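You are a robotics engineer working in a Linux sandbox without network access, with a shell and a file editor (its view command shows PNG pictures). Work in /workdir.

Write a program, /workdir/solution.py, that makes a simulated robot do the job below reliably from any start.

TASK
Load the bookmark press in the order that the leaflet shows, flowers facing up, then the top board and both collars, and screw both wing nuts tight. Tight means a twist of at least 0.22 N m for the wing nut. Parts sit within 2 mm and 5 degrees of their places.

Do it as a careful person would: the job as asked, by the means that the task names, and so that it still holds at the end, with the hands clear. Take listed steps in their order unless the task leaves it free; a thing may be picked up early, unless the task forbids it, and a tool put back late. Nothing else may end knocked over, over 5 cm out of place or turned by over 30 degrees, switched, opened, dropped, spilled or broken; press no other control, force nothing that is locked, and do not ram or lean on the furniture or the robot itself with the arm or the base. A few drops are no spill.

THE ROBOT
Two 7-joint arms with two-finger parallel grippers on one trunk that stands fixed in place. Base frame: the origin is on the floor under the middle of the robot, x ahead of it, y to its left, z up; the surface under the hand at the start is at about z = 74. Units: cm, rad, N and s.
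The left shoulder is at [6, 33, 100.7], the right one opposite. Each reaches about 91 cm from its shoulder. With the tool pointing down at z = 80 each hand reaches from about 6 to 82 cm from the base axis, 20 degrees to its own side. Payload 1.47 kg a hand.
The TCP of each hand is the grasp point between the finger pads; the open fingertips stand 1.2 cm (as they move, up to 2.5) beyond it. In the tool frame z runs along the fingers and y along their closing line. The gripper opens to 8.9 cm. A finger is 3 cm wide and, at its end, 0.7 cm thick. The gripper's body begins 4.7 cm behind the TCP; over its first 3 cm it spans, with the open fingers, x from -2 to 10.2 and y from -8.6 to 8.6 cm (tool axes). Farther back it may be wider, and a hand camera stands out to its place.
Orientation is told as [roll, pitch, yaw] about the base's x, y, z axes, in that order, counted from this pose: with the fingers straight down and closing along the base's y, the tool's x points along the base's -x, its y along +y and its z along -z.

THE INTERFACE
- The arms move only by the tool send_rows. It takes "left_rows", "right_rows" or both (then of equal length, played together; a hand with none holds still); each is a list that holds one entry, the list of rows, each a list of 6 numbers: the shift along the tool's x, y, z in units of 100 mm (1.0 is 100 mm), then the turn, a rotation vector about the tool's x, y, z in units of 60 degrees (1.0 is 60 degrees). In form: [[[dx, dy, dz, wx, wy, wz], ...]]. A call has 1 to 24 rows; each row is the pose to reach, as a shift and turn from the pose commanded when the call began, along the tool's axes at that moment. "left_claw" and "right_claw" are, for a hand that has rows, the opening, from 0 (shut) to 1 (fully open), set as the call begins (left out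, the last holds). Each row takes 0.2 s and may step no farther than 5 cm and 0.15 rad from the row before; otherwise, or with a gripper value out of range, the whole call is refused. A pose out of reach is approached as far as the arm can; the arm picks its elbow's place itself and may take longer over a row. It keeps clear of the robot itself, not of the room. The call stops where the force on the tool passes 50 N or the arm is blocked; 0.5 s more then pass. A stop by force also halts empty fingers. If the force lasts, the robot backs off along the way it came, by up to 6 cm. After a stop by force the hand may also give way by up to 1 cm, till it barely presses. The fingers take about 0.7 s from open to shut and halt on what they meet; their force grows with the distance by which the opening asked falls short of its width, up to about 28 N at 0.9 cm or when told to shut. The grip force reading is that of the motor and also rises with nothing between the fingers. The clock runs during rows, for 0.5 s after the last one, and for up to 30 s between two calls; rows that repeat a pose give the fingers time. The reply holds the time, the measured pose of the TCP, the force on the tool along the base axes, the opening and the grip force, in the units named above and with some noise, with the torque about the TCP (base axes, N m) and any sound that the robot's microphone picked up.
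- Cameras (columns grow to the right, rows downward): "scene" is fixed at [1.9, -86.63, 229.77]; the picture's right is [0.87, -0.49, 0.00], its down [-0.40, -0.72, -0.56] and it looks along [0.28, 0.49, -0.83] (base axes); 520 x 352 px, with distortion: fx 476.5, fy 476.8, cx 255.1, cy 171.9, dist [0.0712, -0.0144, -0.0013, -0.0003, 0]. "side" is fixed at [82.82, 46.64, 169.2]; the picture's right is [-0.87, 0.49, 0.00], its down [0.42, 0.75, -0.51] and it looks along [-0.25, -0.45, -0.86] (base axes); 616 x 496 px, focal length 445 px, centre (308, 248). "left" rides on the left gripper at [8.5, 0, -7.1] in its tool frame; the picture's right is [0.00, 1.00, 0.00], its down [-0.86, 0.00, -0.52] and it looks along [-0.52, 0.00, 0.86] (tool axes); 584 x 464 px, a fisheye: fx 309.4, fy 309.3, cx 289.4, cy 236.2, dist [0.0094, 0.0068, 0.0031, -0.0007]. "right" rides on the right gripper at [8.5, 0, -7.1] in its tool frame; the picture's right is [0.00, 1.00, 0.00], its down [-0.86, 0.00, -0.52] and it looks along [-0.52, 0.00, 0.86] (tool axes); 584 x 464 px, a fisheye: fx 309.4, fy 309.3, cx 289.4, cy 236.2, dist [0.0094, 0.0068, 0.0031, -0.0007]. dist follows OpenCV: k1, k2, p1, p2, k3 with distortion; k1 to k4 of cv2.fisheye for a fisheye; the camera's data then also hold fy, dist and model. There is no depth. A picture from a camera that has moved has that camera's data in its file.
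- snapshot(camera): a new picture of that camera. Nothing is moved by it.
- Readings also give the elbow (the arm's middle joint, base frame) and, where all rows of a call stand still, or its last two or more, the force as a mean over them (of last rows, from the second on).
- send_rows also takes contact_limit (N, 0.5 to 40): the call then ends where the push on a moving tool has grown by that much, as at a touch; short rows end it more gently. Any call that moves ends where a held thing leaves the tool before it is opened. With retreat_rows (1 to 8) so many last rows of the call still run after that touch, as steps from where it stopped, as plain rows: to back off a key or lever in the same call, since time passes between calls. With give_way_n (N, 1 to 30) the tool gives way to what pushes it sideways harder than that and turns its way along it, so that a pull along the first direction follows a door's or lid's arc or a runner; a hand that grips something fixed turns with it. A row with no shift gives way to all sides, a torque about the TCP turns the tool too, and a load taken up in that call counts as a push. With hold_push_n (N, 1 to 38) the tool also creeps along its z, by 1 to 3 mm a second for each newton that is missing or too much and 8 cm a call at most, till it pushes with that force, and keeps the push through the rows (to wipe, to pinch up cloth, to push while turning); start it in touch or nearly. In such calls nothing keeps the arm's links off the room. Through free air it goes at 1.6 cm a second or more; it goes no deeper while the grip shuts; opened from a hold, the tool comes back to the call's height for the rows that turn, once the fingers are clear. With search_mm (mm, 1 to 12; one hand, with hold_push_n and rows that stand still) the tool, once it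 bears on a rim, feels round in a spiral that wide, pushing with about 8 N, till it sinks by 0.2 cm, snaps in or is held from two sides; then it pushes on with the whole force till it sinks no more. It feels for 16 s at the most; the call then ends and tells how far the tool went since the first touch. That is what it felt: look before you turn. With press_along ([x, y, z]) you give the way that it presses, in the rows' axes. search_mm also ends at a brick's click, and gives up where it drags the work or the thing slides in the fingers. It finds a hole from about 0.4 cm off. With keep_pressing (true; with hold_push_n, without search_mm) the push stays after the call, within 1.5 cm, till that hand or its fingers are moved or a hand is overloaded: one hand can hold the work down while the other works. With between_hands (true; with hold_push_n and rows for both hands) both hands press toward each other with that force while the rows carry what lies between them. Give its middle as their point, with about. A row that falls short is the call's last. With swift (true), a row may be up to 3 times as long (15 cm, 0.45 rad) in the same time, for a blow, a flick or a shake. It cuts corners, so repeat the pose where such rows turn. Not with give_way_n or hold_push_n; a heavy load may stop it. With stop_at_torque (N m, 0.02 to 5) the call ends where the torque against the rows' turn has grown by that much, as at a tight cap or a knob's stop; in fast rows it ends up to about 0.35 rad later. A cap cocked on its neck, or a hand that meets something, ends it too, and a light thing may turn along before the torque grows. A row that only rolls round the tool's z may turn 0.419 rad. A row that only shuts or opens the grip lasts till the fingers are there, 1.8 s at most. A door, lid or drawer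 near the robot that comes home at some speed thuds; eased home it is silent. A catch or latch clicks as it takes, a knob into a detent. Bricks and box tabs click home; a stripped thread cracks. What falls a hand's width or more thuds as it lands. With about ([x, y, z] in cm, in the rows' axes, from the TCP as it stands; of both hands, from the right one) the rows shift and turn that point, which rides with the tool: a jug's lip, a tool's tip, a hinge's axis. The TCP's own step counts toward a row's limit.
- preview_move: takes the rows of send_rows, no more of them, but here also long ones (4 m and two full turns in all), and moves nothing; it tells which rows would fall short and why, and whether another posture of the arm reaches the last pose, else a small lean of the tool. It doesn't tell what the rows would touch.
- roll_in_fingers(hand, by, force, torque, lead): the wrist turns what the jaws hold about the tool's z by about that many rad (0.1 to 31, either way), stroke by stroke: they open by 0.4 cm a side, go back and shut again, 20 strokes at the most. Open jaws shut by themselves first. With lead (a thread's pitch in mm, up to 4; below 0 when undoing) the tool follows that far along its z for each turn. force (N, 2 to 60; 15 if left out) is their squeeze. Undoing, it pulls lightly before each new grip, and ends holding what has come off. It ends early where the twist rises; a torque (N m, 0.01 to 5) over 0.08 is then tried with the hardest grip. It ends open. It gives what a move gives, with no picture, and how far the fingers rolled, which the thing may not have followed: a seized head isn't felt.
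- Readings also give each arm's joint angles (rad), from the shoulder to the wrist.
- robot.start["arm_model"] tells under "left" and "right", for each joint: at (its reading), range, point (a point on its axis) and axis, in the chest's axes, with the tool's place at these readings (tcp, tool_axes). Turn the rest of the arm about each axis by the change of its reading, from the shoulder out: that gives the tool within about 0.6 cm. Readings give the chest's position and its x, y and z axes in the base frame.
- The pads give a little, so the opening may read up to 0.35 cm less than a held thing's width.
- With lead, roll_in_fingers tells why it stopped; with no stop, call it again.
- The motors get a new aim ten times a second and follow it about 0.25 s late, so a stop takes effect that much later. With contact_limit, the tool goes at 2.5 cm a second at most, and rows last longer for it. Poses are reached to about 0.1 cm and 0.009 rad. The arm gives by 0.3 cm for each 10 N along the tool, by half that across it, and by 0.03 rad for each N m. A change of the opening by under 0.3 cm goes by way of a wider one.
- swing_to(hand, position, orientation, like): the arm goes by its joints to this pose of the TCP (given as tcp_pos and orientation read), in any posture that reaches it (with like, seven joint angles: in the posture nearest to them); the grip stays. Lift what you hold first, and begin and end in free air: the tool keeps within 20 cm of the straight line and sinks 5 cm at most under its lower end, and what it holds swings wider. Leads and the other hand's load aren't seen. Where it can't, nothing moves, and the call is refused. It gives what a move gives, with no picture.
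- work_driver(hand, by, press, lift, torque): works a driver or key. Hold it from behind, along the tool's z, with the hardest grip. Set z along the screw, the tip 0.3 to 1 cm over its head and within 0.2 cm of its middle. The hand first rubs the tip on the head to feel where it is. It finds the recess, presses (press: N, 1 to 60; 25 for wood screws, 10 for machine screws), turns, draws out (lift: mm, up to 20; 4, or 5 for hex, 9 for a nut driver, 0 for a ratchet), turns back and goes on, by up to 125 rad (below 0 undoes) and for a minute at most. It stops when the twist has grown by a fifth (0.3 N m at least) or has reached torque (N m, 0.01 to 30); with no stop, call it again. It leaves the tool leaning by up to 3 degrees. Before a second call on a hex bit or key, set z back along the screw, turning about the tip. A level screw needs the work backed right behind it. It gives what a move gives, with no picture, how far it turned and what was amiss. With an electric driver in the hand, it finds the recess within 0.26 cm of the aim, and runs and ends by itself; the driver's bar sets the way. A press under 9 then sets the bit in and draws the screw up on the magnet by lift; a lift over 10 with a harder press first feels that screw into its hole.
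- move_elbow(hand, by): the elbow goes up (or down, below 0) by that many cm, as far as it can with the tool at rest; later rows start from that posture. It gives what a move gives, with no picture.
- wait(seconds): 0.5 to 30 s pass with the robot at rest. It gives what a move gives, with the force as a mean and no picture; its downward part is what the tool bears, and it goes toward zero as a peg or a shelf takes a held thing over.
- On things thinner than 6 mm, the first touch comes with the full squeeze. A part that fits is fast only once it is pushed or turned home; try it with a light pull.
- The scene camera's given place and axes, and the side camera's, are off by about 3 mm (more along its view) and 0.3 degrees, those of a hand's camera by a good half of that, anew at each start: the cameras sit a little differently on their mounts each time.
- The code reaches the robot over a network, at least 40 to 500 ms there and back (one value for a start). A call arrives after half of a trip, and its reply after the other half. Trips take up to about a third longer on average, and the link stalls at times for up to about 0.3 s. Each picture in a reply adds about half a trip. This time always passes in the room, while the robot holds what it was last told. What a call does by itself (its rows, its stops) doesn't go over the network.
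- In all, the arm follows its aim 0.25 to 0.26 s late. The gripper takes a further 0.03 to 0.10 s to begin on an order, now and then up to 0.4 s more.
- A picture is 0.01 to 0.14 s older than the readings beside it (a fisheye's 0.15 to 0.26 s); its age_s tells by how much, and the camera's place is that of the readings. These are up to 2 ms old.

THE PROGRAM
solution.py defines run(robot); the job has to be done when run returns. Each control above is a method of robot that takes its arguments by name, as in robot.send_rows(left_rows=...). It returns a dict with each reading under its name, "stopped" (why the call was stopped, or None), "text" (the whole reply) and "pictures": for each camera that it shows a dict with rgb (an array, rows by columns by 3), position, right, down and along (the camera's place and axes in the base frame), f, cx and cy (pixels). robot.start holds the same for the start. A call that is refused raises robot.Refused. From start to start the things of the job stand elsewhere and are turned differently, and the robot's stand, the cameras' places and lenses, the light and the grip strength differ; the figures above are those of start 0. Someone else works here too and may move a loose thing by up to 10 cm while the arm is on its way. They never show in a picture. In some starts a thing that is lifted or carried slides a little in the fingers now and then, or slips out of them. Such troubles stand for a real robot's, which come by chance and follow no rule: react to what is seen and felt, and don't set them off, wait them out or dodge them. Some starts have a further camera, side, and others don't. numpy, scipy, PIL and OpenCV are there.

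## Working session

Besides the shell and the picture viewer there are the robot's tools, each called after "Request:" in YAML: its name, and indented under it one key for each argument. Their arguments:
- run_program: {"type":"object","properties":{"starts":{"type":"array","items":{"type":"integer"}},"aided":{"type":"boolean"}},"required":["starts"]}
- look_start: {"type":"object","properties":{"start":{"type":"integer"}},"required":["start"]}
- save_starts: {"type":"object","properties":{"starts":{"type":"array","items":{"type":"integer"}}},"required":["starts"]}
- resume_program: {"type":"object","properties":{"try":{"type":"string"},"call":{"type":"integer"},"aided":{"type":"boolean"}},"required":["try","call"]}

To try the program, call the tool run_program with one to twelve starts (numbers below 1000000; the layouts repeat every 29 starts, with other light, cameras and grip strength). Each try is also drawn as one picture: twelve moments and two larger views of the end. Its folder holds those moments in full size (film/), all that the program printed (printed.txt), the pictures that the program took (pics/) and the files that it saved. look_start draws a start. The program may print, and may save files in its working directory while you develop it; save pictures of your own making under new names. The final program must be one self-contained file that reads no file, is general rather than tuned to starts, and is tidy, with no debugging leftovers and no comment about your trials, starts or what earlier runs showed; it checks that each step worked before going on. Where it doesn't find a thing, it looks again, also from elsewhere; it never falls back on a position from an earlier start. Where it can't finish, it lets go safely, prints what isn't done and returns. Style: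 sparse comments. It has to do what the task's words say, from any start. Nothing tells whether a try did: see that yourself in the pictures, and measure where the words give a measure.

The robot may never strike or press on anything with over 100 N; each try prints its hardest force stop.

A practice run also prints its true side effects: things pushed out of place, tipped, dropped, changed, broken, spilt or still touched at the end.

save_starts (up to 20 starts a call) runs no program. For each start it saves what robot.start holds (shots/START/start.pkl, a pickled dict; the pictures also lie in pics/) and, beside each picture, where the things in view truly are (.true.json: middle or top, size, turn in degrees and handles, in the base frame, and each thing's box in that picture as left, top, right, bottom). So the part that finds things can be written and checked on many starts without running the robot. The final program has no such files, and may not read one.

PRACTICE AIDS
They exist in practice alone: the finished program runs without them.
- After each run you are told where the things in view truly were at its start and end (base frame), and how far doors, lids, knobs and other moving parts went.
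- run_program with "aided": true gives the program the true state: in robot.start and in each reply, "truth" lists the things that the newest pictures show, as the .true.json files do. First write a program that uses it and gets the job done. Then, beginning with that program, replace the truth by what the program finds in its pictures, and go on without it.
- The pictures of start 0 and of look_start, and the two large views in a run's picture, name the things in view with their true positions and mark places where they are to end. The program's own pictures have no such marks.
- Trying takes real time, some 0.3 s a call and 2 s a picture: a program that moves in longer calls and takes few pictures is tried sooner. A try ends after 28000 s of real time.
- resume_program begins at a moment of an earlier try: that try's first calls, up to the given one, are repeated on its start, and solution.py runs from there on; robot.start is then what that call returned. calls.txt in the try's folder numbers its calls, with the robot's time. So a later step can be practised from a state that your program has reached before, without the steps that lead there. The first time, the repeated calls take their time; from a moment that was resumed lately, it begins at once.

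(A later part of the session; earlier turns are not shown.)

```bash
cd /workdir; cat src/a_head.py src/b_see.py
```

```text
"""Loads the bookmark press and screws its wing nuts tight. Units: cm, rad, N."""
import contextlib
import functools
import itertools

import cv2
import numpy as np
from scipy.spatial.transform import Rotation

TABLE = 74.0
ORDER = ("felt", "pink", "card", "white", "card", "blue", "felt", "board")
PLAIN = ("card", "felt", "glare")
SIZE = {
    "base": (23.0, 5.8, 1.6), "board": (20.6, 5.2, 1.2), "felt": (20.6, 5.2, 0.5),
    "card": (20.6, 5.2, 0.4), "pink": (20.6, 5.2, 0.3), "white": (20.6, 5.2, 0.3),
    "blue": (20.6, 5.2, 0.3), "collar": (2.0, 2.0, 1.0), "nut": (3.8, 1.5, 2.1),
    "toppled nut": (2.8, 3.6, 1.5), "rest": (13.2, 33.0, 1.2),
}
STUD_X, STUD_R, STUD_TOP, TIP_R, HOLE_R = 8.8, 0.3, 7.3, 0.225, 0.425
TIP_Z = TABLE + STUD_TOP
HUB_R, HUB_TOP, LEAD_IN, PITCH = 0.735, 0.88, 0.25, 0.1
RAIL_TOP, RAIL_X, SLOTS = 1.2, 6.2, (-12.3, -4.1, 4.1, 12.3)
FULL_OPENING = 8.86
TIGHT = 0.36
UP = np.array([0.0, 0.0, 1.0])


class Trouble(Exception):
    """A step that could not be done."""


class Lost(Exception):
    """A part is not where it should be; the argument is where it was last known."""


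class Unreached(Exception):
    """An arm did not get to a pose that was thought to be within its reach."""


def vec(*values):
    return np.array(values, float)


def norm(v):
    return np.linalg.norm(v, axis=-1)


def rot(*v):
    return Rotation.from_rotvec(v).as_matrix()


def rotvec(R):
    return Rotation.from_matrix(R).as_rotvec()


def rot_onto(a, b):
    """The least rotation that takes the unit vector a to b."""
    axis = np.cross(a, b)
    return rot(*axis / (norm(axis) + 1e-12) * np.arctan2(norm(axis), a @ b))


def wrap(angle, period=2 * np.pi):
    return (angle + period / 2) % period - period / 2


def heading(angle):
    return vec(np.cos(angle), np.sin(angle), 0)


def grid(*axes):
    return np.stack(np.meshgrid(*axes, indexing="ij"), -1).reshape(-1, len(axes)).astype(float)


def either_way(*sizes):
    return [0.0] + [sign * size for size in sizes for sign in (1, -1)]


class Pose:
    def __init__(self, p, R=np.eye(3)):
        self.p, self.R = np.array(p, float), R

    def __mul__(self, other):
        return Pose(self.at(other.p), self.R @ other.R)

    def at(self, points):
        return np.asarray(points) @ self.R.T + self.p

    def local(self, points):
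        return (np.asarray(points) - self.p) @ self.R

    def inv(self):
        return Pose(-self.p @ self.R, self.R.T)

    def moved(self, shift):
        return Pose(self.p + shift, self.R)

    def turned(self, angle):
        return Pose(self.p, rot(0, 0, angle) @ self.R)

    def raised_to(self, z):
        return Pose([self.p[0], self.p[1], z], self.R)

    @property
    def yaw(self):
        return np.arctan2(self.R[1, 0], self.R[0, 0])

    @property
    def tilt(self):
        return np.arccos(min(1.0, abs(self.R[2, 2])))


def level(x, y, z, yaw=0.0):
    return Pose([x, y, z], rot(0, 0, yaw))


def pointing_down(p, head, lean=0.0, roll=0.0):
    """Tool pose with its camera toward `head` and its fingers leaning that way."""
    return Pose(p, rot(0, 0, head) @ rot(0, -lean, 0) @ rot(np.pi + roll, 0, 0))


def trail(pose, x, *legs):
    """The poses of a flat part that is drawn along by the point x of its middle line, its far end trailing."""
    poses, (p, yaw) = [pose], (pose.at([x, 0, 0]), pose.yaw)
    for leg in legs:
        count = round(20 * norm(leg) / sum(map(norm, legs)))
        for _ in range(count):
            p, yaw = p + leg / count, yaw + (x and leg / count @ heading(yaw + np.pi / 2) / (x + 10 * np.sign(x)))
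            poses.append(level(*p - x * heading(yaw), yaw))
    return poses


def fingertip(opening):
    return np.interp(opening, [0, 1.1, 2.2, 3.63, 5.32, 6.65, 8.88], [2.46, 2.53, 2.52, 2.43, 2.22, 1.94, 1.22])


class Thing:
    """A part, posed by the middle of its underside."""

    def __init__(self, kind, pose, score=0.0, face_down=False):
        self.kind, self.pose, self.score, self.face_down = kind, pose, score, face_down

    def put(self, pose):
        return Thing(self.kind, pose, self.score, self.face_down)

    @property
    def size(self):
        return SIZE[self.kind]

    @property
    def small(self):
        return self.size[0] < 5

    def body(self, step=0.6, grow=0.0):
        length, width, height = self.size
        axes = [np.linspace(-d / 2 - grow, d / 2 + grow, int(d / step) + 2) for d in (length, width)]
        return self.pose.at(grid(*axes, [0, height]))

    def covers(self, point, grow=0.0):
        return (abs(self.pose.local(point)[..., :2]) < np.array(self.size[:2]) / 2 + grow).all(-1)


# ---------------------------------------------------------------- seeing


class View:
    """A hand camera's picture. `fix` is that camera's mounting error, shared by its views."""

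    def __init__(self, picture, fix, tool, opening):
        self.rgb, self.fix, self.tool = picture["rgb"].astype(np.float32), fix, tool
        u, _, v = np.linalg.svd(np.array([picture[k] for k in ("right", "down", "along")], float).T)
        self.given = Pose(picture["position"], u @ v)
        self.focal = vec(picture["f"], picture.get("fy", picture["f"]))
        self.centre = vec(picture["cx"], picture["cy"])
        self.lens = np.r_[np.array(picture["dist"])[3::-1], 1]
        rows, cols = np.indices(self.rgb.shape[:2])
        self.free = (np.hypot(cols - self.centre[0], rows - self.centre[1]) < 325).astype(np.uint8)
        self.free = cv2.copyMakeBorder(self.free[3:-3, 3:-3], 3, 3, 3, 3, cv2.BORDER_CONSTANT, value=0)
        inner, tip = opening / 2, fingertip(opening)
        self.hide(tool.at(grid([-2, 2], [-4, 0, 4], [-4.4, -6])))
        for side in (-1, 1):
            self.hide(tool.at(grid([-1.65, 1.65], [side * (inner - 0.1), side * (inner + 1.1)], [tip, tip - 4.5])))
            knuckle = grid([-1.7, 1.7], [side * inner, side * (inner + 2.0)], [tip - 3.9])
            self.hide(tool.at(np.r_[knuckle, grid([-1.7, 1.7], [side * 2.5, side * 7.5], [-5.0, -6.0])]))

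    @property
    def camera(self):
        return self.given * Pose(self.fix[:3], rot(*self.fix[3:]))

    def pixel(self, points):
        q = self.camera.local(points)
        r = np.hypot(q[..., 0], q[..., 1]) + 1e-9
        angle = np.minimum(np.arctan2(r, q[..., 2]), 1.5)
        return q[..., :2] * (angle * np.polyval(self.lens, angle ** 2) / r)[..., None] * self.focal + self.centre

    def hide(self, points):
        cv2.fillConvexPoly(self.free, cv2.convexHull(self.pixel(points).round().astype(np.int32)), 0)

    def read(self, image, pixels):
        pixels = pixels.astype(np.float32)
        return cv2.remap(image, pixels[..., 0], pixels[..., 1], cv2.INTER_LINEAR)

    def sees(self, points):
        return self.read(self.free, self.pixel(points)[None])[0] > 0

    def colours(self, points):
        """Log colours at those of the points that are in sight."""
        return np.log(self.read(self.rgb, self.pixel(points)[None])[0][self.sees(points)] + 10)


def line(a, b, count):
    a, b = np.array(a, float), np.array(b, float)
    return a + (b - a) * ((np.arange(count) + 0.5) / count)[:, None], np.tile((b - a) / norm(b - a), (count, 1))


def arc(x, z, radius, count, middle=0.0, span=2 * np.pi):
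    a = middle + span * ((np.arange(count) + 0.5) / count - 0.5)
    return np.c_[x + radius * np.cos(a), radius * np.sin(a), 0 * a + z], np.c_[-np.sin(a), np.cos(a), 0 * a]


def flanks(x, low, high, radius, eye, count):
    side = radius * heading(np.arctan2(eye[1], eye[0] - x) + np.pi / 2)
    return [line(vec(x, 0, low) + s * side, vec(x, 0, high) + s * side, count) for s in (-1, 1)]


def outline(kind, eye):
    """A part's edges as seen from `eye`, in its own axes: features of (points, tangents)."""
    if kind == "tip":
        return [arc(0, 0, TIP_R, 20)]
    if kind == "studs":
        return [arc(x, STUD_TOP, TIP_R, 16) if abs(eye[0] - x) + abs(eye[1]) < 0.45 * (eye[2] - STUD_TOP)
                else join(flanks(x, STUD_TOP - 1.6, STUD_TOP - 0.1, STUD_R, eye, 10)) for x in (-STUD_X, STUD_X)]
    length, width, height = SIZE[kind]
    facing = np.arctan2(eye[1], eye[0])
    if kind == "rest":
        return [join([line([x + d, y - 4, height], [x + d, y + 4, height], 8)
                      for x in (-RAIL_X, RAIL_X) for d in (-0.38, 0.38)]) for y in SLOTS]
    if kind == "collar":
        return [arc(0, height, 1.0, 32), arc(0, height, 0.35, 14)]
    if kind == "nut":
        hub = [arc(0, HUB_TOP, HUB_R, 20, s * np.pi / 2, 2.4) for s in (-1, 1)]
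        foot = [arc(0, 0, HUB_R, 5, facing + s * 0.7, 0.6) for s in (-1, 1)]
        wings = [[line([s * 0.7, y, 1.2], [s * 1.2, y, 2.0], 3) for y in (-0.15, 0.15)]
                 + [line([s * 1.2, y, 2.05], [s * 1.8, y, 2.0], 4) for y in (-0.15, 0.15)] for s in (-1, 1)]
        return [join(hub), join(foot)] + [join(w) for w in wings]
    bevel = 0.05 * (height > 1)
    x, y = length / 2 - bevel, width / 2 - bevel
    features = []
    for s in (-1, 1):
        for a, b, count, outside in (([-x + 0.3, s * y], [x - 0.3, s * y], 32, s * eye[1] > y),
                                     ([s * x, -y + 0.3], [s * x, y - 0.3], 14, s * eye[0] > x)):
            z = height / 2 if outside and height < 1 else height - bevel / 2
            features.append(line(a + [z], b + [z], count))
    if kind == "base":
        return features + outline("studs", eye)
    return features + [arc(s * STUD_X, height, HOLE_R, 12) for s in (-1, 1)]


def join(features):
    return tuple(np.concatenate(part) for part in zip(*features))


def match_edges(view, thing, reach, faintest=0.03):
    """Searches `reach` pixels across each edge. Gives points, pixel errors, their gradients and features."""
    features = outline(thing.kind, thing.pose.local(view.camera.p))
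    label = np.concatenate([np.full(len(f[0]), i) for i, f in enumerate(features)])
    local, tangents = join(features)
    points = thing.pose.at(local)
    pixels = view.pixel(points)
    slope = np.stack([view.pixel(points + 0.01 * axis) - pixels for axis in np.eye(3)], -1) / 0.01
    along = np.einsum("nij,nj->ni", slope, tangents @ thing.pose.R.T)
    along /= norm(along)[:, None] + 1e-9
    across = along[:, ::-1] * [1, -1]
    steps = np.arange(-reach - 1, reach + 1.01, 0.5)
    probes = pixels[:, None] + across[:, None] * steps[:, None]
    profile = sum(view.read(view.rgb, probes + k * along[:, None]) for k in (-0.8, 0, 0.8)) / 3
    strength = norm(tint((profile[:, 2:] - profile[:, :-2]) / (profile.mean(1, keepdims=True) + 25)))
    a, b, c = strength[:, :-2], strength[:, 1:-1], strength[:, 2:]
    peaks = np.sqrt(b) * (b >= a) * (b > c) * np.exp(-0.8 * (steps[2:-2] / reach) ** 2)
    pick = np.arange(len(points)), peaks.argmax(1)
    error = steps[2:-2][pick[1]] + 0.25 * (a - c)[pick] / np.minimum((a - 2 * b + c)[pick], -1e-6)
    error[(b[pick] < faintest) | (peaks[pick] == 0)] = 99
    seen = view.read(view.free, probes[:, [0, len(steps) // 2, -1]]).all(1)
    return points[seen], error[seen], np.einsum("ni,nij->nj", across, slope)[seen], label[seen]


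def tint(change):
    """Weighs a relative change of colour: hue counts for more than brightness, which the wood grain varies."""
    return 1.4 * (change - 0.55 * change.mean(-1, keepdims=True))


def support(view, thing):
    """For each feature in sight, the share of it that the picture bears out."""
    _, error, _, label = match_edges(view, thing, 3, 0.055)
    return {i: np.mean(abs(error[label == i]) < 1.1) for i in set(label) if (label == i).sum() > 4}


def pose_rows(points, gradient, pose):
    return np.c_[gradient @ pose.R, np.cross(points - pose.p, gradient) @ pose.R]


def weights(error, reach):
    return (abs(error) < 50) / (1 + (error / (0.25 * reach)) ** 2) / 0.6 ** 2


def upright(shift, turn):
    return vec(shift, shift, 0.005, 0.001, 0.001, turn)


# How far a part may be off its guessed pose, along and about its own axes.
FLAT = vec(9, 9, 0.01, 0.001, 0.001, 1)
LOOSE = vec(9, 9, 1, 0.3, 0.1, 1)
FALLEN = vec(9, 9, 2, 0.4, 0.2, 1)
IN_JAWS = vec(1.5, 0.1, 0.3, 0.002, 0.15, 0.02)


def refine(views, thing, slack=FLAT, reaches=(7, 7, 5, 4, 3, 2, 2)):
    """Fits the part's pose to the edges in the pictures."""
    thing, total = thing.put(thing.pose), np.zeros(6)
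    for reach in reaches:
        points, error, gradient, _ = join([match_edges(view, thing, reach) for view in views])
        rows, w = pose_rows(points, gradient, thing.pose), weights(error, reach)
        stiffness = np.diag(1 / slack ** 2)
        step = np.linalg.solve(rows.T * w @ rows + stiffness + np.eye(6), rows.T * w @ error - stiffness @ total)
        thing.pose, total = thing.pose * Pose(step[:3], rot(*step[3:])), total + step
    return thing


def calibrate(views, things):
    """Adjusts both cameras' mounting errors together with the poses of level parts."""
    fixes = list({id(v.fix): v.fix for v in views}.values())
    slot = {id(f): 6 * i for i, f in enumerate(fixes + things)}
    slack = np.r_[np.tile([0.3] * 3 + [0.004] * 3, len(fixes)), np.tile(FLAT / 3, len(things))]
    total = np.r_[np.concatenate(fixes), np.zeros(6 * len(things))]
    for reach in (8, 7, 6, 5, 4, 3, 3, 2, 2, 2):
        lhs, rhs = np.diag(1 / slack ** 2), -total / slack ** 2
        for view, thing in itertools.product(views, things):
            points, error, gradient, _ = match_edges(view, thing, reach)
            rows = np.c_[-pose_rows(points, gradient, view.camera), pose_rows(points, gradient, thing.pose)]
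            index = np.r_[slot[id(view.fix)] + np.arange(6), slot[id(thing)] + np.arange(6)]
            w = weights(error, reach)
            lhs[np.ix_(index, index)] += rows.T * w @ rows
            rhs[index] += rows.T * w @ error
        steps = np.linalg.solve(lhs, rhs).reshape(-1, 6)
        total += steps.ravel()
        for fix, step in zip(fixes, steps):
            fix += step
        for thing, step in zip(things, steps[len(fixes):]):
            thing.pose = thing.pose * Pose(step[:3], rot(*step[3:]))


class Plan:
    """A picture redrawn from above at height z, as a field of edge directions."""
    PAD = 45

    def __init__(self, view, z, cell, soft):
        self.z, self.cell = z, cell
        eye = view.camera.p
        span = min(48.0, 2.0 * (eye[2] - z))
        low, high = np.maximum(eye[:2] - span, [15, -75]), np.minimum(eye[:2] + span, [108, 75])
        x, y = np.meshgrid(*(np.arange(a, b, cell) for a, b in zip(low, high)))
        self.points = np.stack([x, y, 0 * x + z], -1)
        pixels = view.pixel(self.points)
        seen = view.read(view.free, pixels) * (norm(self.points[..., :2] - eye[:2]) < span)
        self.seen = cv2.erode(seen, np.ones((3, 3))) > 0
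        image = cv2.GaussianBlur(view.read(cv2.GaussianBlur(view.rgb, (0, 0), 0.6), pixels), (0, 0), 0.7)
        image = tint(np.log(image + 25))
        slope = (cv2.Sobel(image, -1, 0, 1) - 1j * cv2.Sobel(image, -1, 1, 0)) / 8
        field = (slope ** 2).sum(-1) / ((abs(slope) ** 2).sum(-1) + soft ** 2) * self.seen
< truncated lines 369-424 >
def quality(view, thing, hidden=0):
    """The share of the part's outline that the picture bears out; 0 if more than `hidden` features are unseen."""
    shares = list(support(view, thing).values())
    if len(shares) < len(outline(thing.kind, UP)) - hidden:
        return 0.0
    return float(np.mean(shares))


def borne_out(view, plate):
    return quality(view, plate, hidden=2) > 0.75 and min(support(view, plate).values()) > 0.25


def misfit(views, thing):
    return np.minimum(abs(np.concatenate([match_edges(view, thing, 3)[1] for view in views])), 1.5).mean()


def lay_flat(views, thing):
    """Refits a plate as lying level, if it nearly does so on the table or on a rest."""
    for z in (TABLE, TABLE + RAIL_TOP):
        if abs(thing.pose.p[2] - z) < 0.5 and thing.pose.tilt < 0.2:
            flat = refine(views, thing.put(level(*thing.pose.p[:2], z, thing.pose.yaw)), FLAT, (5, 4, 3, 2, 2))
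            if misfit(views, flat) < misfit(views, thing) + 0.08:
                return flat
    return thing


def best_fit(views, guesses, reaches):
    """The best of the fits from these guesses and from the last one rolled, since a side may pass for an edge."""
    pivot = Pose([0, 0, guesses[-1].size[2]])
    rolled = [guesses[-1].put(guesses[-1].pose * pivot * Pose([0, 0, 0], rot(roll, 0, 0)) * pivot.inv())
              for roll in (-0.24, -0.12, 0.12, 0.24)]
    fits = [refine(views, guess, LOOSE, reaches) for guess in guesses + rolled]
    return lay_flat(views, max(fits, key=lambda fit: sum(quality(view, fit, 4) for view in views)))


def fit_plate(view, guess):
    """The plate that lies about as the guess does, of whatever kind its face shows; None if there is none."""
    guess = refine([view], guess, LOOSE, (4, 4, 3, 3, 2, 2))
    face = quality(view, guess) > 0.7 and plate_kind(view, guess.pose, guess.size[2])
    if not face:
        return None
    kind, trust = ("card", 0.1) if face == "glare" else (face, 1.0)
    plate = Thing(kind, guess.pose * Pose([0, 0, guess.size[2] - SIZE[kind][2]]))
    plate = lay_flat([view], refine([view], plate, LOOSE, (4, 3, 3, 2, 2)))
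    plate.score = trust * quality(view, plate)
    whole = plate.score > 0.8 * trust and min(support(view, plate).values()) > 0.3
    return plate if whole and -1.2 < plate.body(30)[:, 2].min() - TABLE < 2.8 else None


def spot_plates(view):
    plan, found = Plan(view, TABLE + 1.6, 0.3, 0.07), []
    for score, p, yaw in plan.candidates(rectangle("card"), PLATE_YAWS, 0.24, 2.5):
        shapes = [("card", 0)] + [("board", roll) for roll in either_way(0.3) if score > 0.35]
        fits = (fit_plate(view, Thing(kind, level(*p, yaw) * Pose([0, 0, -SIZE[kind][2]], rot(roll, 0, 0))))
                for kind, roll in shapes)
        found += itertools.islice(filter(None, fits), 1)
    return distinct(found)


def guess_fallen(views, kind, about):
    """Poses near a place at which a plate may be lying, leaning or propped on a stud."""
    postures = {TABLE + 2: grid(either_way(0.55), [0], [0]), TIP_Z - 1.5: grid([0], either_way(0.35), [0])}
    for view, (z, tilts) in itertools.product(views, postures.items()):
        places = Plan(view, z, 0.3, 0.07).candidates(rectangle(kind), PLATE_YAWS, 0.12, 1.8)
        for (_, p, yaw), tilt in itertools.product(places, tilts):
            if norm((p - about)[:2]) < 16:
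                yield level(*p, yaw) * Pose([0, 0, -0.4], rot(*tilt))


def spot_fallen(views, kind, about, guesses):
    """The plates at those guesses that may be of that kind, either way up, the likeliest first."""
    def facing(pose):
        return [view for view in views if pose.local(view.camera.p)[2] > 6]

    found, ranked = [], []
    for guess in (pose for pose in guesses if len(facing(pose)) > 1):
        plate = refine(facing(guess), Thing(kind, guess), FALLEN, (16, 14, 12, 10, 8, 6, 4, 3, 2))
        plate.score = np.mean([quality(view, plate, 3) for view in facing(guess)])
        if plate.score > 0.65:
            found.append(plate)
    for plate in (lay_flat(views, plate) for plate in distinct(found, coincide)):
        faces = [plate_kind(view, plate.pose, plate.size[2]) for view in facing(plate.pose)]
        debug("fallen", plate.pose.p, plate.pose.tilt, plate.score, faces)  #DBG
        if kind in faces or 2 * sum(face in PLAIN for face in faces) > len(faces):
            plate.face_down = kind not in (*faces, *PLAIN)
            ranked.append((norm((plate.pose.p - about)[:2]) - 20 * faces.count(kind), plate))
    return [plate for _, plate in sorted(ranked, key=lambda entry: entry[0])]


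def looks_like(view, plate):
    """False if the face is that of another kind of plate. Bare wood, card and felt may look alike."""
    alike = {"base": PLAIN, "card": PLAIN, "felt": PLAIN, "board": ("card", "glare")}.get(plate.kind, ())
    return plate_kind(view, plate.pose, plate.size[2]) in (None, plate.kind, *alike)


def spot_press(view, kind="base", z=TABLE):
    """The press, by its uppermost part, which is of that kind and has its underside at z."""
    plan, found = Plan(view, z + SIZE[kind][2], 0.3, 0.07), []
    for _, p, yaw in plan.candidates(rectangle(kind), PLATE_YAWS, 0.24, 2.5):
        top = refine([view], Thing(kind, level(*p[:2], z, yaw)), FLAT, (5, 4, 3, 3, 2, 2))
        studs = 1.0 if kind == "board" else quality(view, Thing("studs", top.pose.raised_to(TABLE)), 1)
        top.score = (2 * edge_share(view, top) + studs) / 3
        if top.score > 0.75 and looks_like(view, top):
            found.append(top)
    return distinct(found)


def edge_share(view, plate):
    """How well the picture bears out a plate's sides and ends, of which one may be out of sight."""
    shares = [share for feature, share in support(view, plate).items() if feature < 4]
    return float(np.mean(shares)) if len(shares) > 2 else 0.0


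def fit_studs(view, base):
    return refine([view], Thing("studs", base.raised_to(TABLE)), upright(0.1, 0.01), (4, 3, 3, 2, 2))


def threaded_share(view, plate):
    """How well the picture bears out a plate's edges, its holes, and the studs that stand in them."""
    holes = [share for feature, share in support(view, plate).items() if feature > 3]
    studs = list(support(view, fit_studs(view, plate.pose)).values())
    return (edge_share(view, plate) + np.mean(holes or 0) + np.mean(studs or 0)) / 3


def spot_tip(view, expected, reach=0.45):
    """Where the bright tip of a stud is, seen from above; None if it isn't near the expected place."""
    shifts = grid(*[np.arange(-reach, reach + 0.01, 0.03)] * 2, [0])
    disc, rim = (view.read(view.rgb, view.pixel(expected + shifts[:, None] + ring)).min(-1) for ring in
                 (np.r_[arc(0, 0, 0.16, 10)[0], arc(0, 0, 0.06, 3)[0]], arc(0, 0, 0.275, 16)[0]))
    score = np.log((np.percentile(disc, 20, axis=1) + 20) / (np.percentile(rim, 75, axis=1) + 20))
    tip = refine([view], Thing("tip", Pose(expected + shifts[score.argmax()])), FLAT, (2, 2, 2))
    debug("tip", tip.pose.p - expected, score.max(), quality(view, tip))  #DBG
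    return tip.pose.p if score.max() > 0.15 and score.max() + quality(view, tip) > 0.8 else None


def wing_yaw(view, nut):
    """The yaw at which the most grey lies where the tops of the wings would be."""
    tops = np.array([[s * x, 0, z] for s in (-1, 1) for x, z in ((0.9, 1.6), (1.1, 1.9), (1.35, 2.1), (1.6, 2.05))])
    yaws = np.arange(45) * np.pi / 45
    points = np.array([(nut.pose * level(0, 0, 0, yaw)).at(tops) for yaw in yaws])
    blue = np.log(view.read(view.rgb, view.pixel(points)) + 10) @ vec(-0.7, 0, 1)
    return yaws[blue.mean(1).argmax()]


def small_kind(view, p):
    """Whether the ring round `p` is brass or steel, as against what lies about it."""
    ring, about = view.colours(p + arc(0, 0, 0.52, 16)[0]), view.colours(p + arc(0, 0, 2.3, 24)[0])
    if len(ring) < 12 or len(about) < 12:
        return None
    green, blue = hues(np.median(ring, 0))
    table_green, table_blue = hues(np.median(about, 0))
    if not (-0.55 < table_green < -0.03 and table_blue < -0.15):
        return None
    if np.median(ring[:, :2]) > np.log(255):
        return "glare"
    if blue - green < table_blue - table_green - 0.12 or (green > table_green + 0.1 and blue < green - 0.3):
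        return "collar"
    return "nut" if blue > table_blue + 0.2 and blue > -0.45 else None


def fit_small(view, kind, p, reaches):
    part = Thing(kind, level(*p))
    if kind == "nut":
        part.pose = level(*p, wing_yaw(view, part))
    return refine([view], part, FLAT, reaches)


def spot_small(view, z=TABLE):
    """The collars and nuts that stand at that height."""
    plan, found = Plan(view, z + 0.95, 0.12, 0.1), []
    for kind, radius in (("collar", 1.0), ("nut", HUB_R)):
        rings = [arc(0, 0, radius, 8, a, np.pi / 2) for a in np.arange(4) * np.pi / 2] + [arc(0, 0, 0.33, 8)]
        for score, p, _ in plan.candidates(rings, [0], 0.3, 1.5):
            if small_kind(view, p) in (kind, "glare"):
                part = fit_small(view, kind, [*p[:2], z], (3, 3, 2, 2))
                part.score = score + 0.3 * quality(view, part)
                if part.score > 0.55:
                    found.append(part)
    return distinct(found)


# A wing's outline, and the pitch and roll of a nut that stands, lies on its side or rests on its wings.
WING = ((0.65, 0.9), (0.95, 2.1), (1.55, 2.1), (1.82, 1.75), (1.8, 1.35), (1.15, 0.35), (0.735, 0.15))
POSTURES = ((0, 0), (1.57, 0), (1.57, 0.3), (1.57, -0.3), (2.03, 0))


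def steel(view, xs, ys):
    """How grey the picture is over that grid, at the height of a nut's middle, and where it shows the grid."""
    pixels = view.pixel(grid(xs, ys, [TABLE + 0.8]).reshape(len(xs), len(ys), 3))
    return hues(np.log(view.read(view.rgb, pixels) + 10))[1], view.read(view.free, pixels)


def steel_spots(views):
    """The places at which two of the pictures show something small and grey."""
    xs, ys, near = np.arange(25, 95, 0.25), np.arange(-60, 60, 0.25), np.ones((17, 17))
    maps = [np.zeros((len(xs), len(ys)))]
    for grey, seen in (steel(view, xs, ys) for view in views):
        maps.append(cv2.morphologyEx(cv2.GaussianBlur(grey, (0, 0), 2), cv2.MORPH_TOPHAT, near) * cv2.erode(seen, near))
    score = np.sort(maps, 0)[-2]
    return [vec(xs[i], ys[j], TABLE) for i, j in np.argwhere((score > 0.15) & (score == cv2.dilate(score, near)))]


def nut_solids(pitch, roll, yaw):
    """The hub and wings of a nut that lies so, with the middle between its wing tips over the origin."""
    hub = np.r_[arc(0, 0, HUB_R, 14)[0], arc(0, HUB_TOP, HUB_R, 14)[0]]
    wings = np.array([(x, y, z) for y, z in WING for x in (-0.15, 0.15)])
    R = rot(0, 0, yaw) @ rot(0, pitch, 0) @ rot(0, 0, roll)
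    solids = [(points - 1.4 * UP) @ R.T for points in (hub, wings, wings * [1, -1, 1])]
    return [points - np.concatenate(solids)[:, 2].min() * UP for points in solids]


def match_nut(views, p, cell=0.1, half=28):
    """The nut near `p` whose silhouettes fit the pictures best. The wings of a toppled one point along its x."""
    offsets, best = cell * np.arange(-half - 16, half + 17), Thing("nut", Pose(p))
    patches = [(view.camera.p - p, *steel(view, p[0] + offsets, p[1] + offsets)) for view in views]
    patches = [(eye / eye[2], grey) for eye, grey, seen in patches if seen[half:-half, half:-half].all()]
    for (pitch, roll), yaw in itertools.product(POSTURES if patches else (), np.arange(30) * np.pi / 15):
        fit, solids = 0, nut_solids(pitch, roll, yaw)
        for ray, grey in patches:
            stencil = np.zeros((2 * half + 1,) * 2, np.float32)
            for points in solids:
                shadow = (points - (points[:, 2:] - 0.8) * ray)[:, 1::-1] / cell + half
                cv2.fillConvexPoly(stencil, cv2.convexHull(np.rint(shadow).astype(np.int32)), 1)
            fit += cv2.matchTemplate(grey, stencil, cv2.TM_CCOEFF_NORMED) / len(patches)
        if fit.max() > best.score:
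            x, y = p[:2] + offsets[half:][list(np.unravel_index(fit.argmax(), fit.shape))]
            kind, turn = ("toppled nut", 0) if pitch else ("nut", np.pi / 2)
            best = Thing(kind, level(x, y, TABLE, yaw + turn), fit.max())
            best.pitch = pitch, roll, len(patches)  #DBG
    patches and debug("match", p, best.kind, best.pose.p, best.pose.yaw, best.score, getattr(best, "pitch", ""))  #DBG
    return best


def same_place(a, b):
    return a.small == b.small and norm((a.pose.p - b.pose.p)[:2]) < (1.5 if a.small else 3.5)


def coincide(a, b):
    return norm(a.pose.p - b.pose.p) < 0.8 and abs(wrap(a.pose.yaw - b.pose.yaw, np.pi)) < 0.06


def distinct(things, same=same_place):
    """Keeps the best of those that claim the same place."""
    kept = []
    for thing in sorted(things, key=lambda t: -t.score):
        if not any(same(thing, other) for other in kept):
            kept.append(thing)
    return kept


def spot_rests(views, plates):
    """The rests under the plates that lie on rails."""
    rests = []
    for plate in plates:
        if abs(plate.pose.p[2] - TABLE - RAIL_TOP) < 0.15 and plate.pose.tilt < 0.02:
            for y in SLOTS:
                rest = Thing("rest", (plate.pose * Pose([0, -y, 0])).raised_to(TABLE))
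                slots = rest.pose.at(grid([0], SLOTS, [RAIL_TOP]))
                shares = [support(view, rest) for view in views]
                rest.score = sum(2.0 if min(norm(p.pose.p - slot) for p in plates) < 0.8
                                 else np.mean([s[i] for s in shares if i in s] or [0]) for i, slot in enumerate(slots))
                rests.append(rest)
    kept = []
    for rest in sorted(rests, key=lambda t: -t.score):
        if rest.score > 4.5 and all(norm(rest.pose.p - other.pose.p) > 27 for other in kept):
            kept.append(rest)
    return kept


def spot_leaflet(views):
    """The middle of the leaflet's lower edge: a long step from wood to white paper."""
    cell = 0.5
    x, y = np.meshgrid(np.arange(60, 105, cell), np.arange(-65, 65, cell))
    white, count = np.zeros(x.shape), np.full(x.shape, 0.1)
    for view in views:
        pixels = view.pixel(np.stack([x, y, 0 * x + TABLE], -1))
        seen = view.read(view.free, pixels)
        white += seen * (hues(np.log(view.read(view.rgb, pixels) + 10))[1] > -0.33)
        count += seen
    best, edge, beside = (0.5, None), np.arange(-20.5, 21, cell), [-24, -23, -22, 22, 23, 24]
    for yaw in np.linspace(-0.3, 0.3, 21):
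        kernel = np.zeros((111, 111))
        for xs, ys, weight in (([0.5, 1], edge, 1), ([-0.5, -1], edge, -0.7), ([0.5, 1], beside, -0.3)):
            index = np.rint(level(0, 0, 0, yaw).at(grid(xs, ys, [0]))[:, 1::-1] / cell).astype(int) + 55
            np.add.at(kernel, tuple(index.T), weight / len(index))
        score = cv2.filter2D(white / count, -1, kernel, borderType=cv2.BORDER_CONSTANT)
        if score.max() > best[0]:
            best = score.max(), level(x.flat[score.argmax()], y.flat[score.argmax()], TABLE, yaw)
    return best[1]
```

```bash
cd /workdir; sed -n 205,268p src/b_see.py; cat src/c_arm.py
```

```text
        image = tint(np.log(image + 25))
        slope = (cv2.Sobel(image, -1, 0, 1) - 1j * cv2.Sobel(image, -1, 1, 0)) / 8
        field = (slope ** 2).sum(-1) / ((abs(slope) ** 2).sum(-1) + soft ** 2) * self.seen
        self.field = [np.pad(cv2.GaussianBlur(part.astype(np.float32), (0, 0), 0.6), self.PAD)
                      for part in (field.real, field.imag)]

    def response(self, points, tangents):
        """How well a feature fits at each place of the plan."""
        rows, cols = self.seen.shape
        total = np.zeros((rows, cols), np.float32)
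        for (j, i), (x, y) in zip(np.rint(points[:, :2] / self.cell).astype(int) + self.PAD, tangents[:, :2]):
            c, s = (part[i:i + rows, j:j + cols] for part in self.field)
            total += cv2.addWeighted(c, x * x - y * y, s, 2 * x * y, 0)
        return np.maximum(total / len(points), 0) + 0.03

    def candidates(self, features, yaws, floor, apart):
        """The places and yaws at which all the features fit, best first."""
        maps = np.array([np.prod([self.response(p @ rot(0, 0, yaw).T, t @ rot(0, 0, yaw).T) for p, t in features], 0)
                         for yaw in yaws])
        best = maps.max(0) ** (1 / len(features))
        peaks = (best > floor) & (best == cv2.dilate(best, np.ones((int(apart / self.cell) | 1,) * 2)))
        found = [(best[i, j], self.points[i, j], yaws[maps[:, i, j].argmax()]) for i, j in np.argwhere(peaks)]
        return sorted(found, key=lambda f: -f[0])[:16]


PLATE_YAWS = np.arange(60) * np.pi / 60


def rectangle(kind):
    x, y = SIZE[kind][0] / 2, SIZE[kind][1] / 2
    return ([line([-x, s * y, 0], [x, s * y, 0], 14) for s in (-1, 1)]
            + [line([s * x, -y, 0], [s * x, y, 0], 6) for s in (-1, 1)])


def hues(colours):
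    """Green and blue against red."""
    return colours[..., 1] - colours[..., 0], colours[..., 2] - colours[..., 0]


def plate_kind(view, pose, height):
    """Tells the plates apart by their flowers and colour. None if too little of the face is in sight."""
    face, middle, rims = (view.colours(pose.at(grid(np.linspace(-x, x, 40), ys, [height])))
                          for x, ys in ((7.5, np.linspace(-2, 2, 11)), (3, [-0.5, 0, 0.5]), (3, [-2.3, 2.3])))
    if len(face) < 300 or min(len(middle), len(rims)) < 40:
        return None
    green, blue = hues(face)
    if np.mean((green < -0.25) & (blue > green + 0.35)) > 0.1:
        return "white"
    leaves = np.mean((green > 0.05) & (blue < green - 0.25))
    if np.percentile(blue, 40) > -0.3 and np.mean(blue < green - 0.3) > 0.03:
        return "pink" if leaves > 0.11 else "blue"
    if leaves > 0.11:
        return "pink"
    if np.median(middle[:, 1]) < np.median(rims[:, 1]) - 0.35:
        return "board"
    if np.median(face[:, 0]) > np.log(255):
        return "glare"
    return "felt" if np.median(blue) > -0.45 else "card"


def quality(view, thing, hidden=0):
    """The share of the part's outline that the picture bears out; 0 if more than `hidden` features are unseen."""
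    shares = list(support(view, thing).values())
    if len(shares) < len(outline(thing.kind, UP)) - hidden:
# ---------------------------------------------------------------- moving


GIVE, SPLAY = 0.05, 0.027  # cm per N of downward push: up, and away from the shoulder
TWIST_RANGE, FINGER_TAPER = 2.5, 0.38


def head_and_lean(R):
    lean = rot_onto(-UP, R[:, 2])
    x = lean.T @ R[:, 0]
    return np.arctan2(x[1], x[0]), rotvec(lean)


def turn_between(a, b):
    return norm(rotvec(a.R.T @ b.R))


class Arm:
    def __init__(self, robot, side):
        self.robot, self.side, self.reply = robot, side, robot.start
        self.sign = 1 if side == "left" else -1
        self.shoulder = vec(6, 33 * self.sign, 100.7)
        self.home = pointing_down([27, 46 * self.sign, 102], 0.55 * self.sign)
        self.fix = np.zeros(6)
        self.aim, self.doubt, self.push = self.pose, np.full(3, 0.01), 0.0
        self.dead_ends = []
        self.held, self.held_width = None, 0.0

    def reading(self, name):
        return np.array(self.reply[f"{self.side}_{name}"], float)

    @property
    def pose(self):
        turn = Rotation.from_euler("xyz", self.reading("orientation")).as_matrix()
        return Pose(self.reading("tcp_pos"), turn @ np.diag([-1.0, 1, -1]))

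    @property
    def opening(self):
        return float(self.reading("opening"))

    @property
    def elbow_sag(self):
        """How far the elbow has swung from its highest place."""
        axis = self.pose.at([0, 0, -24.7]) - self.shoulder
        top, now = np.cross(axis, UP), np.cross(axis, self.reading("elbow") - self.shoulder)
        return np.arctan2(norm(np.cross(top, now)), top @ now)

    def bearing(self, p):
        return np.arctan2(p[..., 1] - self.shoulder[1], p[..., 0] - self.shoulder[0])

    def twist(self, p, R):
        """The last joint's angle, nearly: how far the camera is turned from pointing away from the shoulder."""
        return wrap(np.arctan2(R[..., 1, 0], R[..., 0, 0]) - self.bearing(p))

    def spare_reach(self, p, R):
        z = R[..., 2]
        wrist = p - 24.7 * z - self.shoulder
        along = (wrist * z).sum(-1)
        return 64.88 - np.hypot(along, norm(wrist - along[..., None] * z) - 7.6)

    def reaches(self, p, R, spare=0.7):
        possible = (self.spare_reach(p, R) > spare) & (abs(self.twist(p, R)) < TWIST_RANGE)
        for pose in self.dead_ends:
            possible &= (norm(p - pose.p) > 4) | ((R * pose.R).sum((-2, -1)) < 2.9)
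        return possible & (norm((p - self.shoulder)[..., :2]) > 24)

    def can_be_at(self, tool, rise, boxes, cloud, gap=0.25):
        """Whether the pose, and the one that much above it, are within reach and clear of the cloud."""
        way = [tool, tool.moved(rise * UP)]
        return all(self.reaches(pose.p, pose.R) and clearance(pose, boxes, cloud) > gap for pose in way)

    def is_at(self, pose):
        return norm(self.pose.p - pose.p) < 0.9 and turn_between(self.pose, pose) < 0.04

    def steps(self, start, end, stride=4.5, ease=False):
        """A straight way, on which the wrist turns the way that keeps it from its stop."""
        ends = []
        for pose in (start, end):
            head, lean = head_and_lean(pose.R)
            ends.append(np.r_[pose.p, self.bearing(pose.p) + wrap(head - self.bearing(pose.p)), lean])
        change = ends[1] - ends[0]
        count = np.ceil(max(1, norm(change[:3]) / stride, (abs(change[3]) + norm(change[4:])) / 0.14))
        slowing = count - 0.5 ** np.arange(1, 6) if ease and norm(change[:3]) > 0.5 * count else []
        way = ends[0] + change * np.r_[np.arange(1, count), slowing, count][:, None] / count
        return [Pose(q[:3], rot(*q[4:]) @ pointing_down(q[:3], q[3]).R) for q in way]

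    def follow(self, aim, scatter, unsure=0.0):
        """Keeps track of the commanded pose, from which rows count. The readings scatter about it."""
        off, load = self.pose.p - aim.p, max(0.0, norm(self.reading("ft_force")) - 2)
        self.doubt += np.square(unsure) + 2e-5 + (norm(off) > 0.9 + GIVE * load)
        share = self.doubt / (self.doubt + scatter ** 2 + (0.3 * load) ** 2)
        self.doubt *= 1 - share
        turn = rotvec(self.pose.R @ aim.R.T)
        turned = norm(turn) > 0.012 + 0.05 * norm(self.reading("wrist_torque"))
        self.aim = Pose(aim.p + share * off, rot(*turn * (1 if turned else share[0])) @ aim.R)

    def play(self, poses, opening=None, **options):
        """Sends the poses as rows; gives the reason if they were stopped or fell short."""
        if opening is not None:
            options[f"{self.side}_claw"] = float(np.clip(opening / FULL_OPENING, 0, 1))
        before, self.push = self.push, options.get("hold_push_n", 0.0)
        if self.push:
            splay = SPLAY * (self.push - before) * heading(self.bearing(self.aim.p))
            poses = [pose.moved(-min(1, 0.4 * row) * splay) for row, pose in enumerate(poses, 1)]
        for first in range(0, len(poses), 24):
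            part = poses[first:first + 24]
            rows = [self.aim.inv() * pose for pose in part]
            numbers = [np.r_[row.p / 10, rotvec(row.R) / (np.pi / 3)].tolist() for row in rows]
            self.reply = self.robot.send_rows(**{f"{self.side}_rows": [numbers]}, **options)
            stopped = self.reply["stopped"]
            debug_move(self, part, options)  #DBG
            if stopped and "row's line" not in stopped:
                self.aim, self.doubt, self.push = self.pose, np.full(3, 1e-3), 0.0
            elif stopped or self.push:
                push = self.reading("ft_force")[2]
                self.follow(part[-1].raised_to(self.pose.p[2] - GIVE * push), 0.06, (0.06 + 0.03 * push) * UP)
            else:
                strides = norm(np.diff([np.zeros(3)] + [row.p for row in rows], axis=0))
                scatter, unsure = (0.06 + 0.05 * strides[-4:].max(), 0.035) if strides.any() else (0.2, 0.0)
                self.follow(part[-1], scatter, unsure)
                stopped = None if self.is_at(part[-1]) or not strides.any() else "fell short"
            if self.held and (stopped or self.opening < 0.7 * self.held_width):
                self.check_hold()
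            if stopped:
                return stopped
        return None

    def rest(self, seconds=0.5):
        self.reply = self.robot.wait(seconds=seconds)

    def check_hold(self):
        self.rest()
        if self.opening < (0.15 if self.held.small else 4):
            where, self.held = (self.pose * self.held.pose).p, None
            raise Lost(where)

    def go(self, *corners, opening=None, stride=4.5, **options):
        poses = [self.aim]
        for corner in corners:
            poses += self.steps(poses[-1], corner, stride, ease=corner is corners[-1]) + [corner]
        return self.play(poses[1:], opening, **options)

    def rise(self, height, **options):
        return self.go(self.aim.moved(height * UP), **options)

    def feel_to(self, *corners, limit=4.0):
        """Moves slowly and stops at a touch."""
        return self.go(*corners, stride=0.4, contact_limit=limit)

    def roll(self, angle, step, pause=0, opening=None, **options):
        """Turns the upright hand clockwise, as seen from above."""
        angles = np.linspace(0, -angle, int(np.ceil(abs(angle) / step)) + 1)[1:]
        return self.play([self.aim] * pause + [self.aim.turned(a) for a in angles], opening, **options)

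    def wriggle(self):
        """Rubs what it holds round in small circles, pressing lightly, so that it finds its way onto a stud."""
        shifts = [0.17 * np.sin(np.pi * t) * heading(8 * np.pi * t) for t in np.linspace(0, 1, 24)]
        self.play([self.aim.moved(shift) for shift in shifts], hold_push_n=2.5)

    def bear_down(self, push, sideways=0.0):
        """Presses down, and shifts so that the level part of the push comes nearer to `sideways`."""
        shift = 0.02 * (self.reading("ft_force") + sideways) * [1, 1, 0]
        self.play([self.aim.moved(shift)] * 3, hold_push_n=push)

    def ease_off(self):
        """Takes the push away by degrees, so that nothing springs aside."""
        while self.push > 3:
            self.bear_down(max(1.0, self.push - 6))
        self.go(Pose(self.pose.p, self.aim.R))

    def set_jaws(self, opening):
        self.play([self.aim] * 4, opening)

    def shut_on(self, grip):
        """Shuts in two stages, so that fingers which miss the part, and grow longer, don't ram the table."""
        for opening in (0.7 * grip.width, 0):
            self.set_jaws(opening)
            if not 0.8 * grip.width - 0.3 < self.opening < grip.width + (3 if grip.skew else 0.4):
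                return False
        return True

    def let_go(self, opening):
        self.held = None
        self.set_jaws(opening)

    def raise_elbow(self):
        self.reply = self.robot.move_elbow(hand=self.side, by=20)
        debug("elbow", self.elbow_sag, self.pose.p - self.aim.p, self.reply["text"][:200])  #DBG
        self.follow(self.aim, 0.1, 0.06)

    def swing_home(self):
        euler = Rotation.from_matrix(self.home.R @ np.diag([-1.0, 1, -1])).as_euler("xyz")
        self.reply = self.robot.swing_to(hand=self.side, position=self.home.p.tolist(), orientation=euler.tolist(),
                                         like=[-0.55, 0, 0, 2, 0, 1.2, 0])
        self.follow(self.home, 0.1)

    def look(self):
        picture = self.robot.snapshot(camera=self.side)["pictures"][self.side]
        debug_look(self)  #DBG
        return View(picture, self.fix, self.pose, self.opening)


def hand_boxes(opening, held=None):
    """The gripper, and what it holds, as boxes: (pose in the tool's axes, low corner, high corner)."""
    tip, inner = fingertip(opening), opening / 2
    boxes = [([-2.2, -8.6, -8], [2.2, 8.6, -4.7]), ([0, -4.5, -12], [10.2, 4.5, -4.7]), ([-5, -6, -27], [9, 6, -7.7]),
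             ([-1.6, -inner - 2.2, -5], [1.6, inner + 2.2, tip - 3.7]),
             ([-1.5, inner, -4], [1.5, inner + 0.75, tip]), ([-1.5, -inner - 0.75, -4], [1.5, -inner, tip])]
    boxes = [(Pose([0, 0, 0]), vec(*low), vec(*high)) for low, high in boxes]
    for side in (-1, 1):
        back = Pose([0, side * (inner + 0.4), tip], rot(side * FINGER_TAPER, 0, 0))
        boxes.append((back, vec(-1.5, -0.3, -4), vec(1.5, 0.3, -0.2)))
    return boxes + [part_box(held)] if held else boxes


def part_box(thing):
    half = np.array(thing.size[:2]) / 2
    return thing.pose, np.r_[-half, 0], np.r_[half, STUD_TOP]


def clearance(tool, boxes, cloud):
    """The least distance from the boxes, riding on the tool, to the points of the cloud."""
    near = tool.local(cloud[(abs(cloud[:, :2] - tool.p[:2]) < 26).all(1)])
    gaps = [9.0]
    for pose, low, high in boxes if len(near) else ():
        points = pose.local(near)
        gaps.append(norm(np.maximum(np.maximum(low - points, points - high), 0)).min())
    return min(gaps)


def room_round(thing, cloud):
    return clearance(thing.pose, [part_box(Thing(thing.kind, Pose([0, 0, 0])))], cloud)


def finger_corners(opening):
    return grid([-1.5, 1.5], [-opening / 2 - 0.7, -opening / 2, opening / 2, opening / 2 + 0.7], [fingertip(opening)])


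class Grip:
    """A way to hold a part: the tool's pose in the part's axes. Only a plain one will do to fit the part."""

    def __init__(self, kind, cost, head, lean=0.0, roll=0.0, skew=0.0, offset=0.0, depth=0.0):
        length, width, height = SIZE[kind]
        across = {"collar": 2.0, "nut": 3.8 if abs(skew) > 1 else 1.4}.get(kind, width)
        self.cost, self.skew, self.width = cost, skew, across
        if length > 5:
            self.plain = not (roll or skew) and lean <= 0.2 and abs(offset) <= 2.5
            self.opening = min(FULL_OPENING, (width + 3 * abs(np.sin(skew))) / np.cos(skew) + 1.4)
        else:
            self.plain = lean < 0 if kind == "toppled nut" else not (skew or lean or offset)
            self.opening = 5.6 if skew else across + 2.0
        R = pointing_down([0, 0, 0], head + skew, lean, roll).R
        bite = R @ vec(-1.5 * min(1, lean / 0.6), 0, fingertip(across))
        lowest = max(min(R[2] @ [x, y, fingertip(across)] for x in (-1.5, 1.5)) for y in (-across / 2, across / 2))
        self.pose = Pose(offset * heading(head) + [-bite[0], -bite[1], height - depth - lowest], R)
        self.feet = self.pose.at(np.r_[finger_corners(across), finger_corners(self.opening)])


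@functools.lru_cache(None)
def grips(kind):
    """All the grips for a kind of part, the best first."""
    leans, height = (0, 0.1, 0.2, 0.35, 0.5, 0.65, 0.8, 0.95), SIZE[kind][2]
    if kind == "collar":
        ways = [Grip(kind, 4 * lean + abs(offset), head, lean, offset=offset, depth=0.85)
                for head in np.arange(24) * np.pi / 12 for lean in leans for offset in either_way(0.7)]
    elif kind == "nut":
        ways = [Grip(kind, 4 * lean + 3 * abs(skew), head, lean, skew=skew, depth=1.9) for head in (0, np.pi)
                for lean in leans for skew in either_way(0.25, 0.5, 1.35, 1.57)]
    elif kind == "toppled nut":
        ways = [Grip(kind, 2 * abs(lean), head, lean, depth=1.48)
                for head, lean in np.r_[[[0, -0.35]], grid((0, np.pi), leans[:4])]]
    else:
        depths = (height - 0.2, 0.65, 0.35) if height > 1 else (height + 0.35, height - 0.03)
        rolls, skews, offsets = either_way(0.08, 0.2, 0.4), either_way(0.2, 0.4, 0.55), either_way(2.3, 4.5, 6.5)
        ways = []
        for head, lean, roll, skew, offset, depth in grid((0, np.pi), leans, rolls, skews, offsets, depths):
            cost = 3 * lean + 9 * abs(roll) + 7 * abs(skew) + 0.2 * abs(offset) + 2 * (depths[0] - depth)
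            if cost < 10.5 and (abs(roll) < 0.3 or not skew):
                ways.append(Grip(kind, cost, head, lean, roll, skew, offset, depth))
    ways.sort(key=lambda way: way.cost)
    return ways, np.array([way.pose.p for way in ways]), np.array([way.pose.R for way in ways])
```

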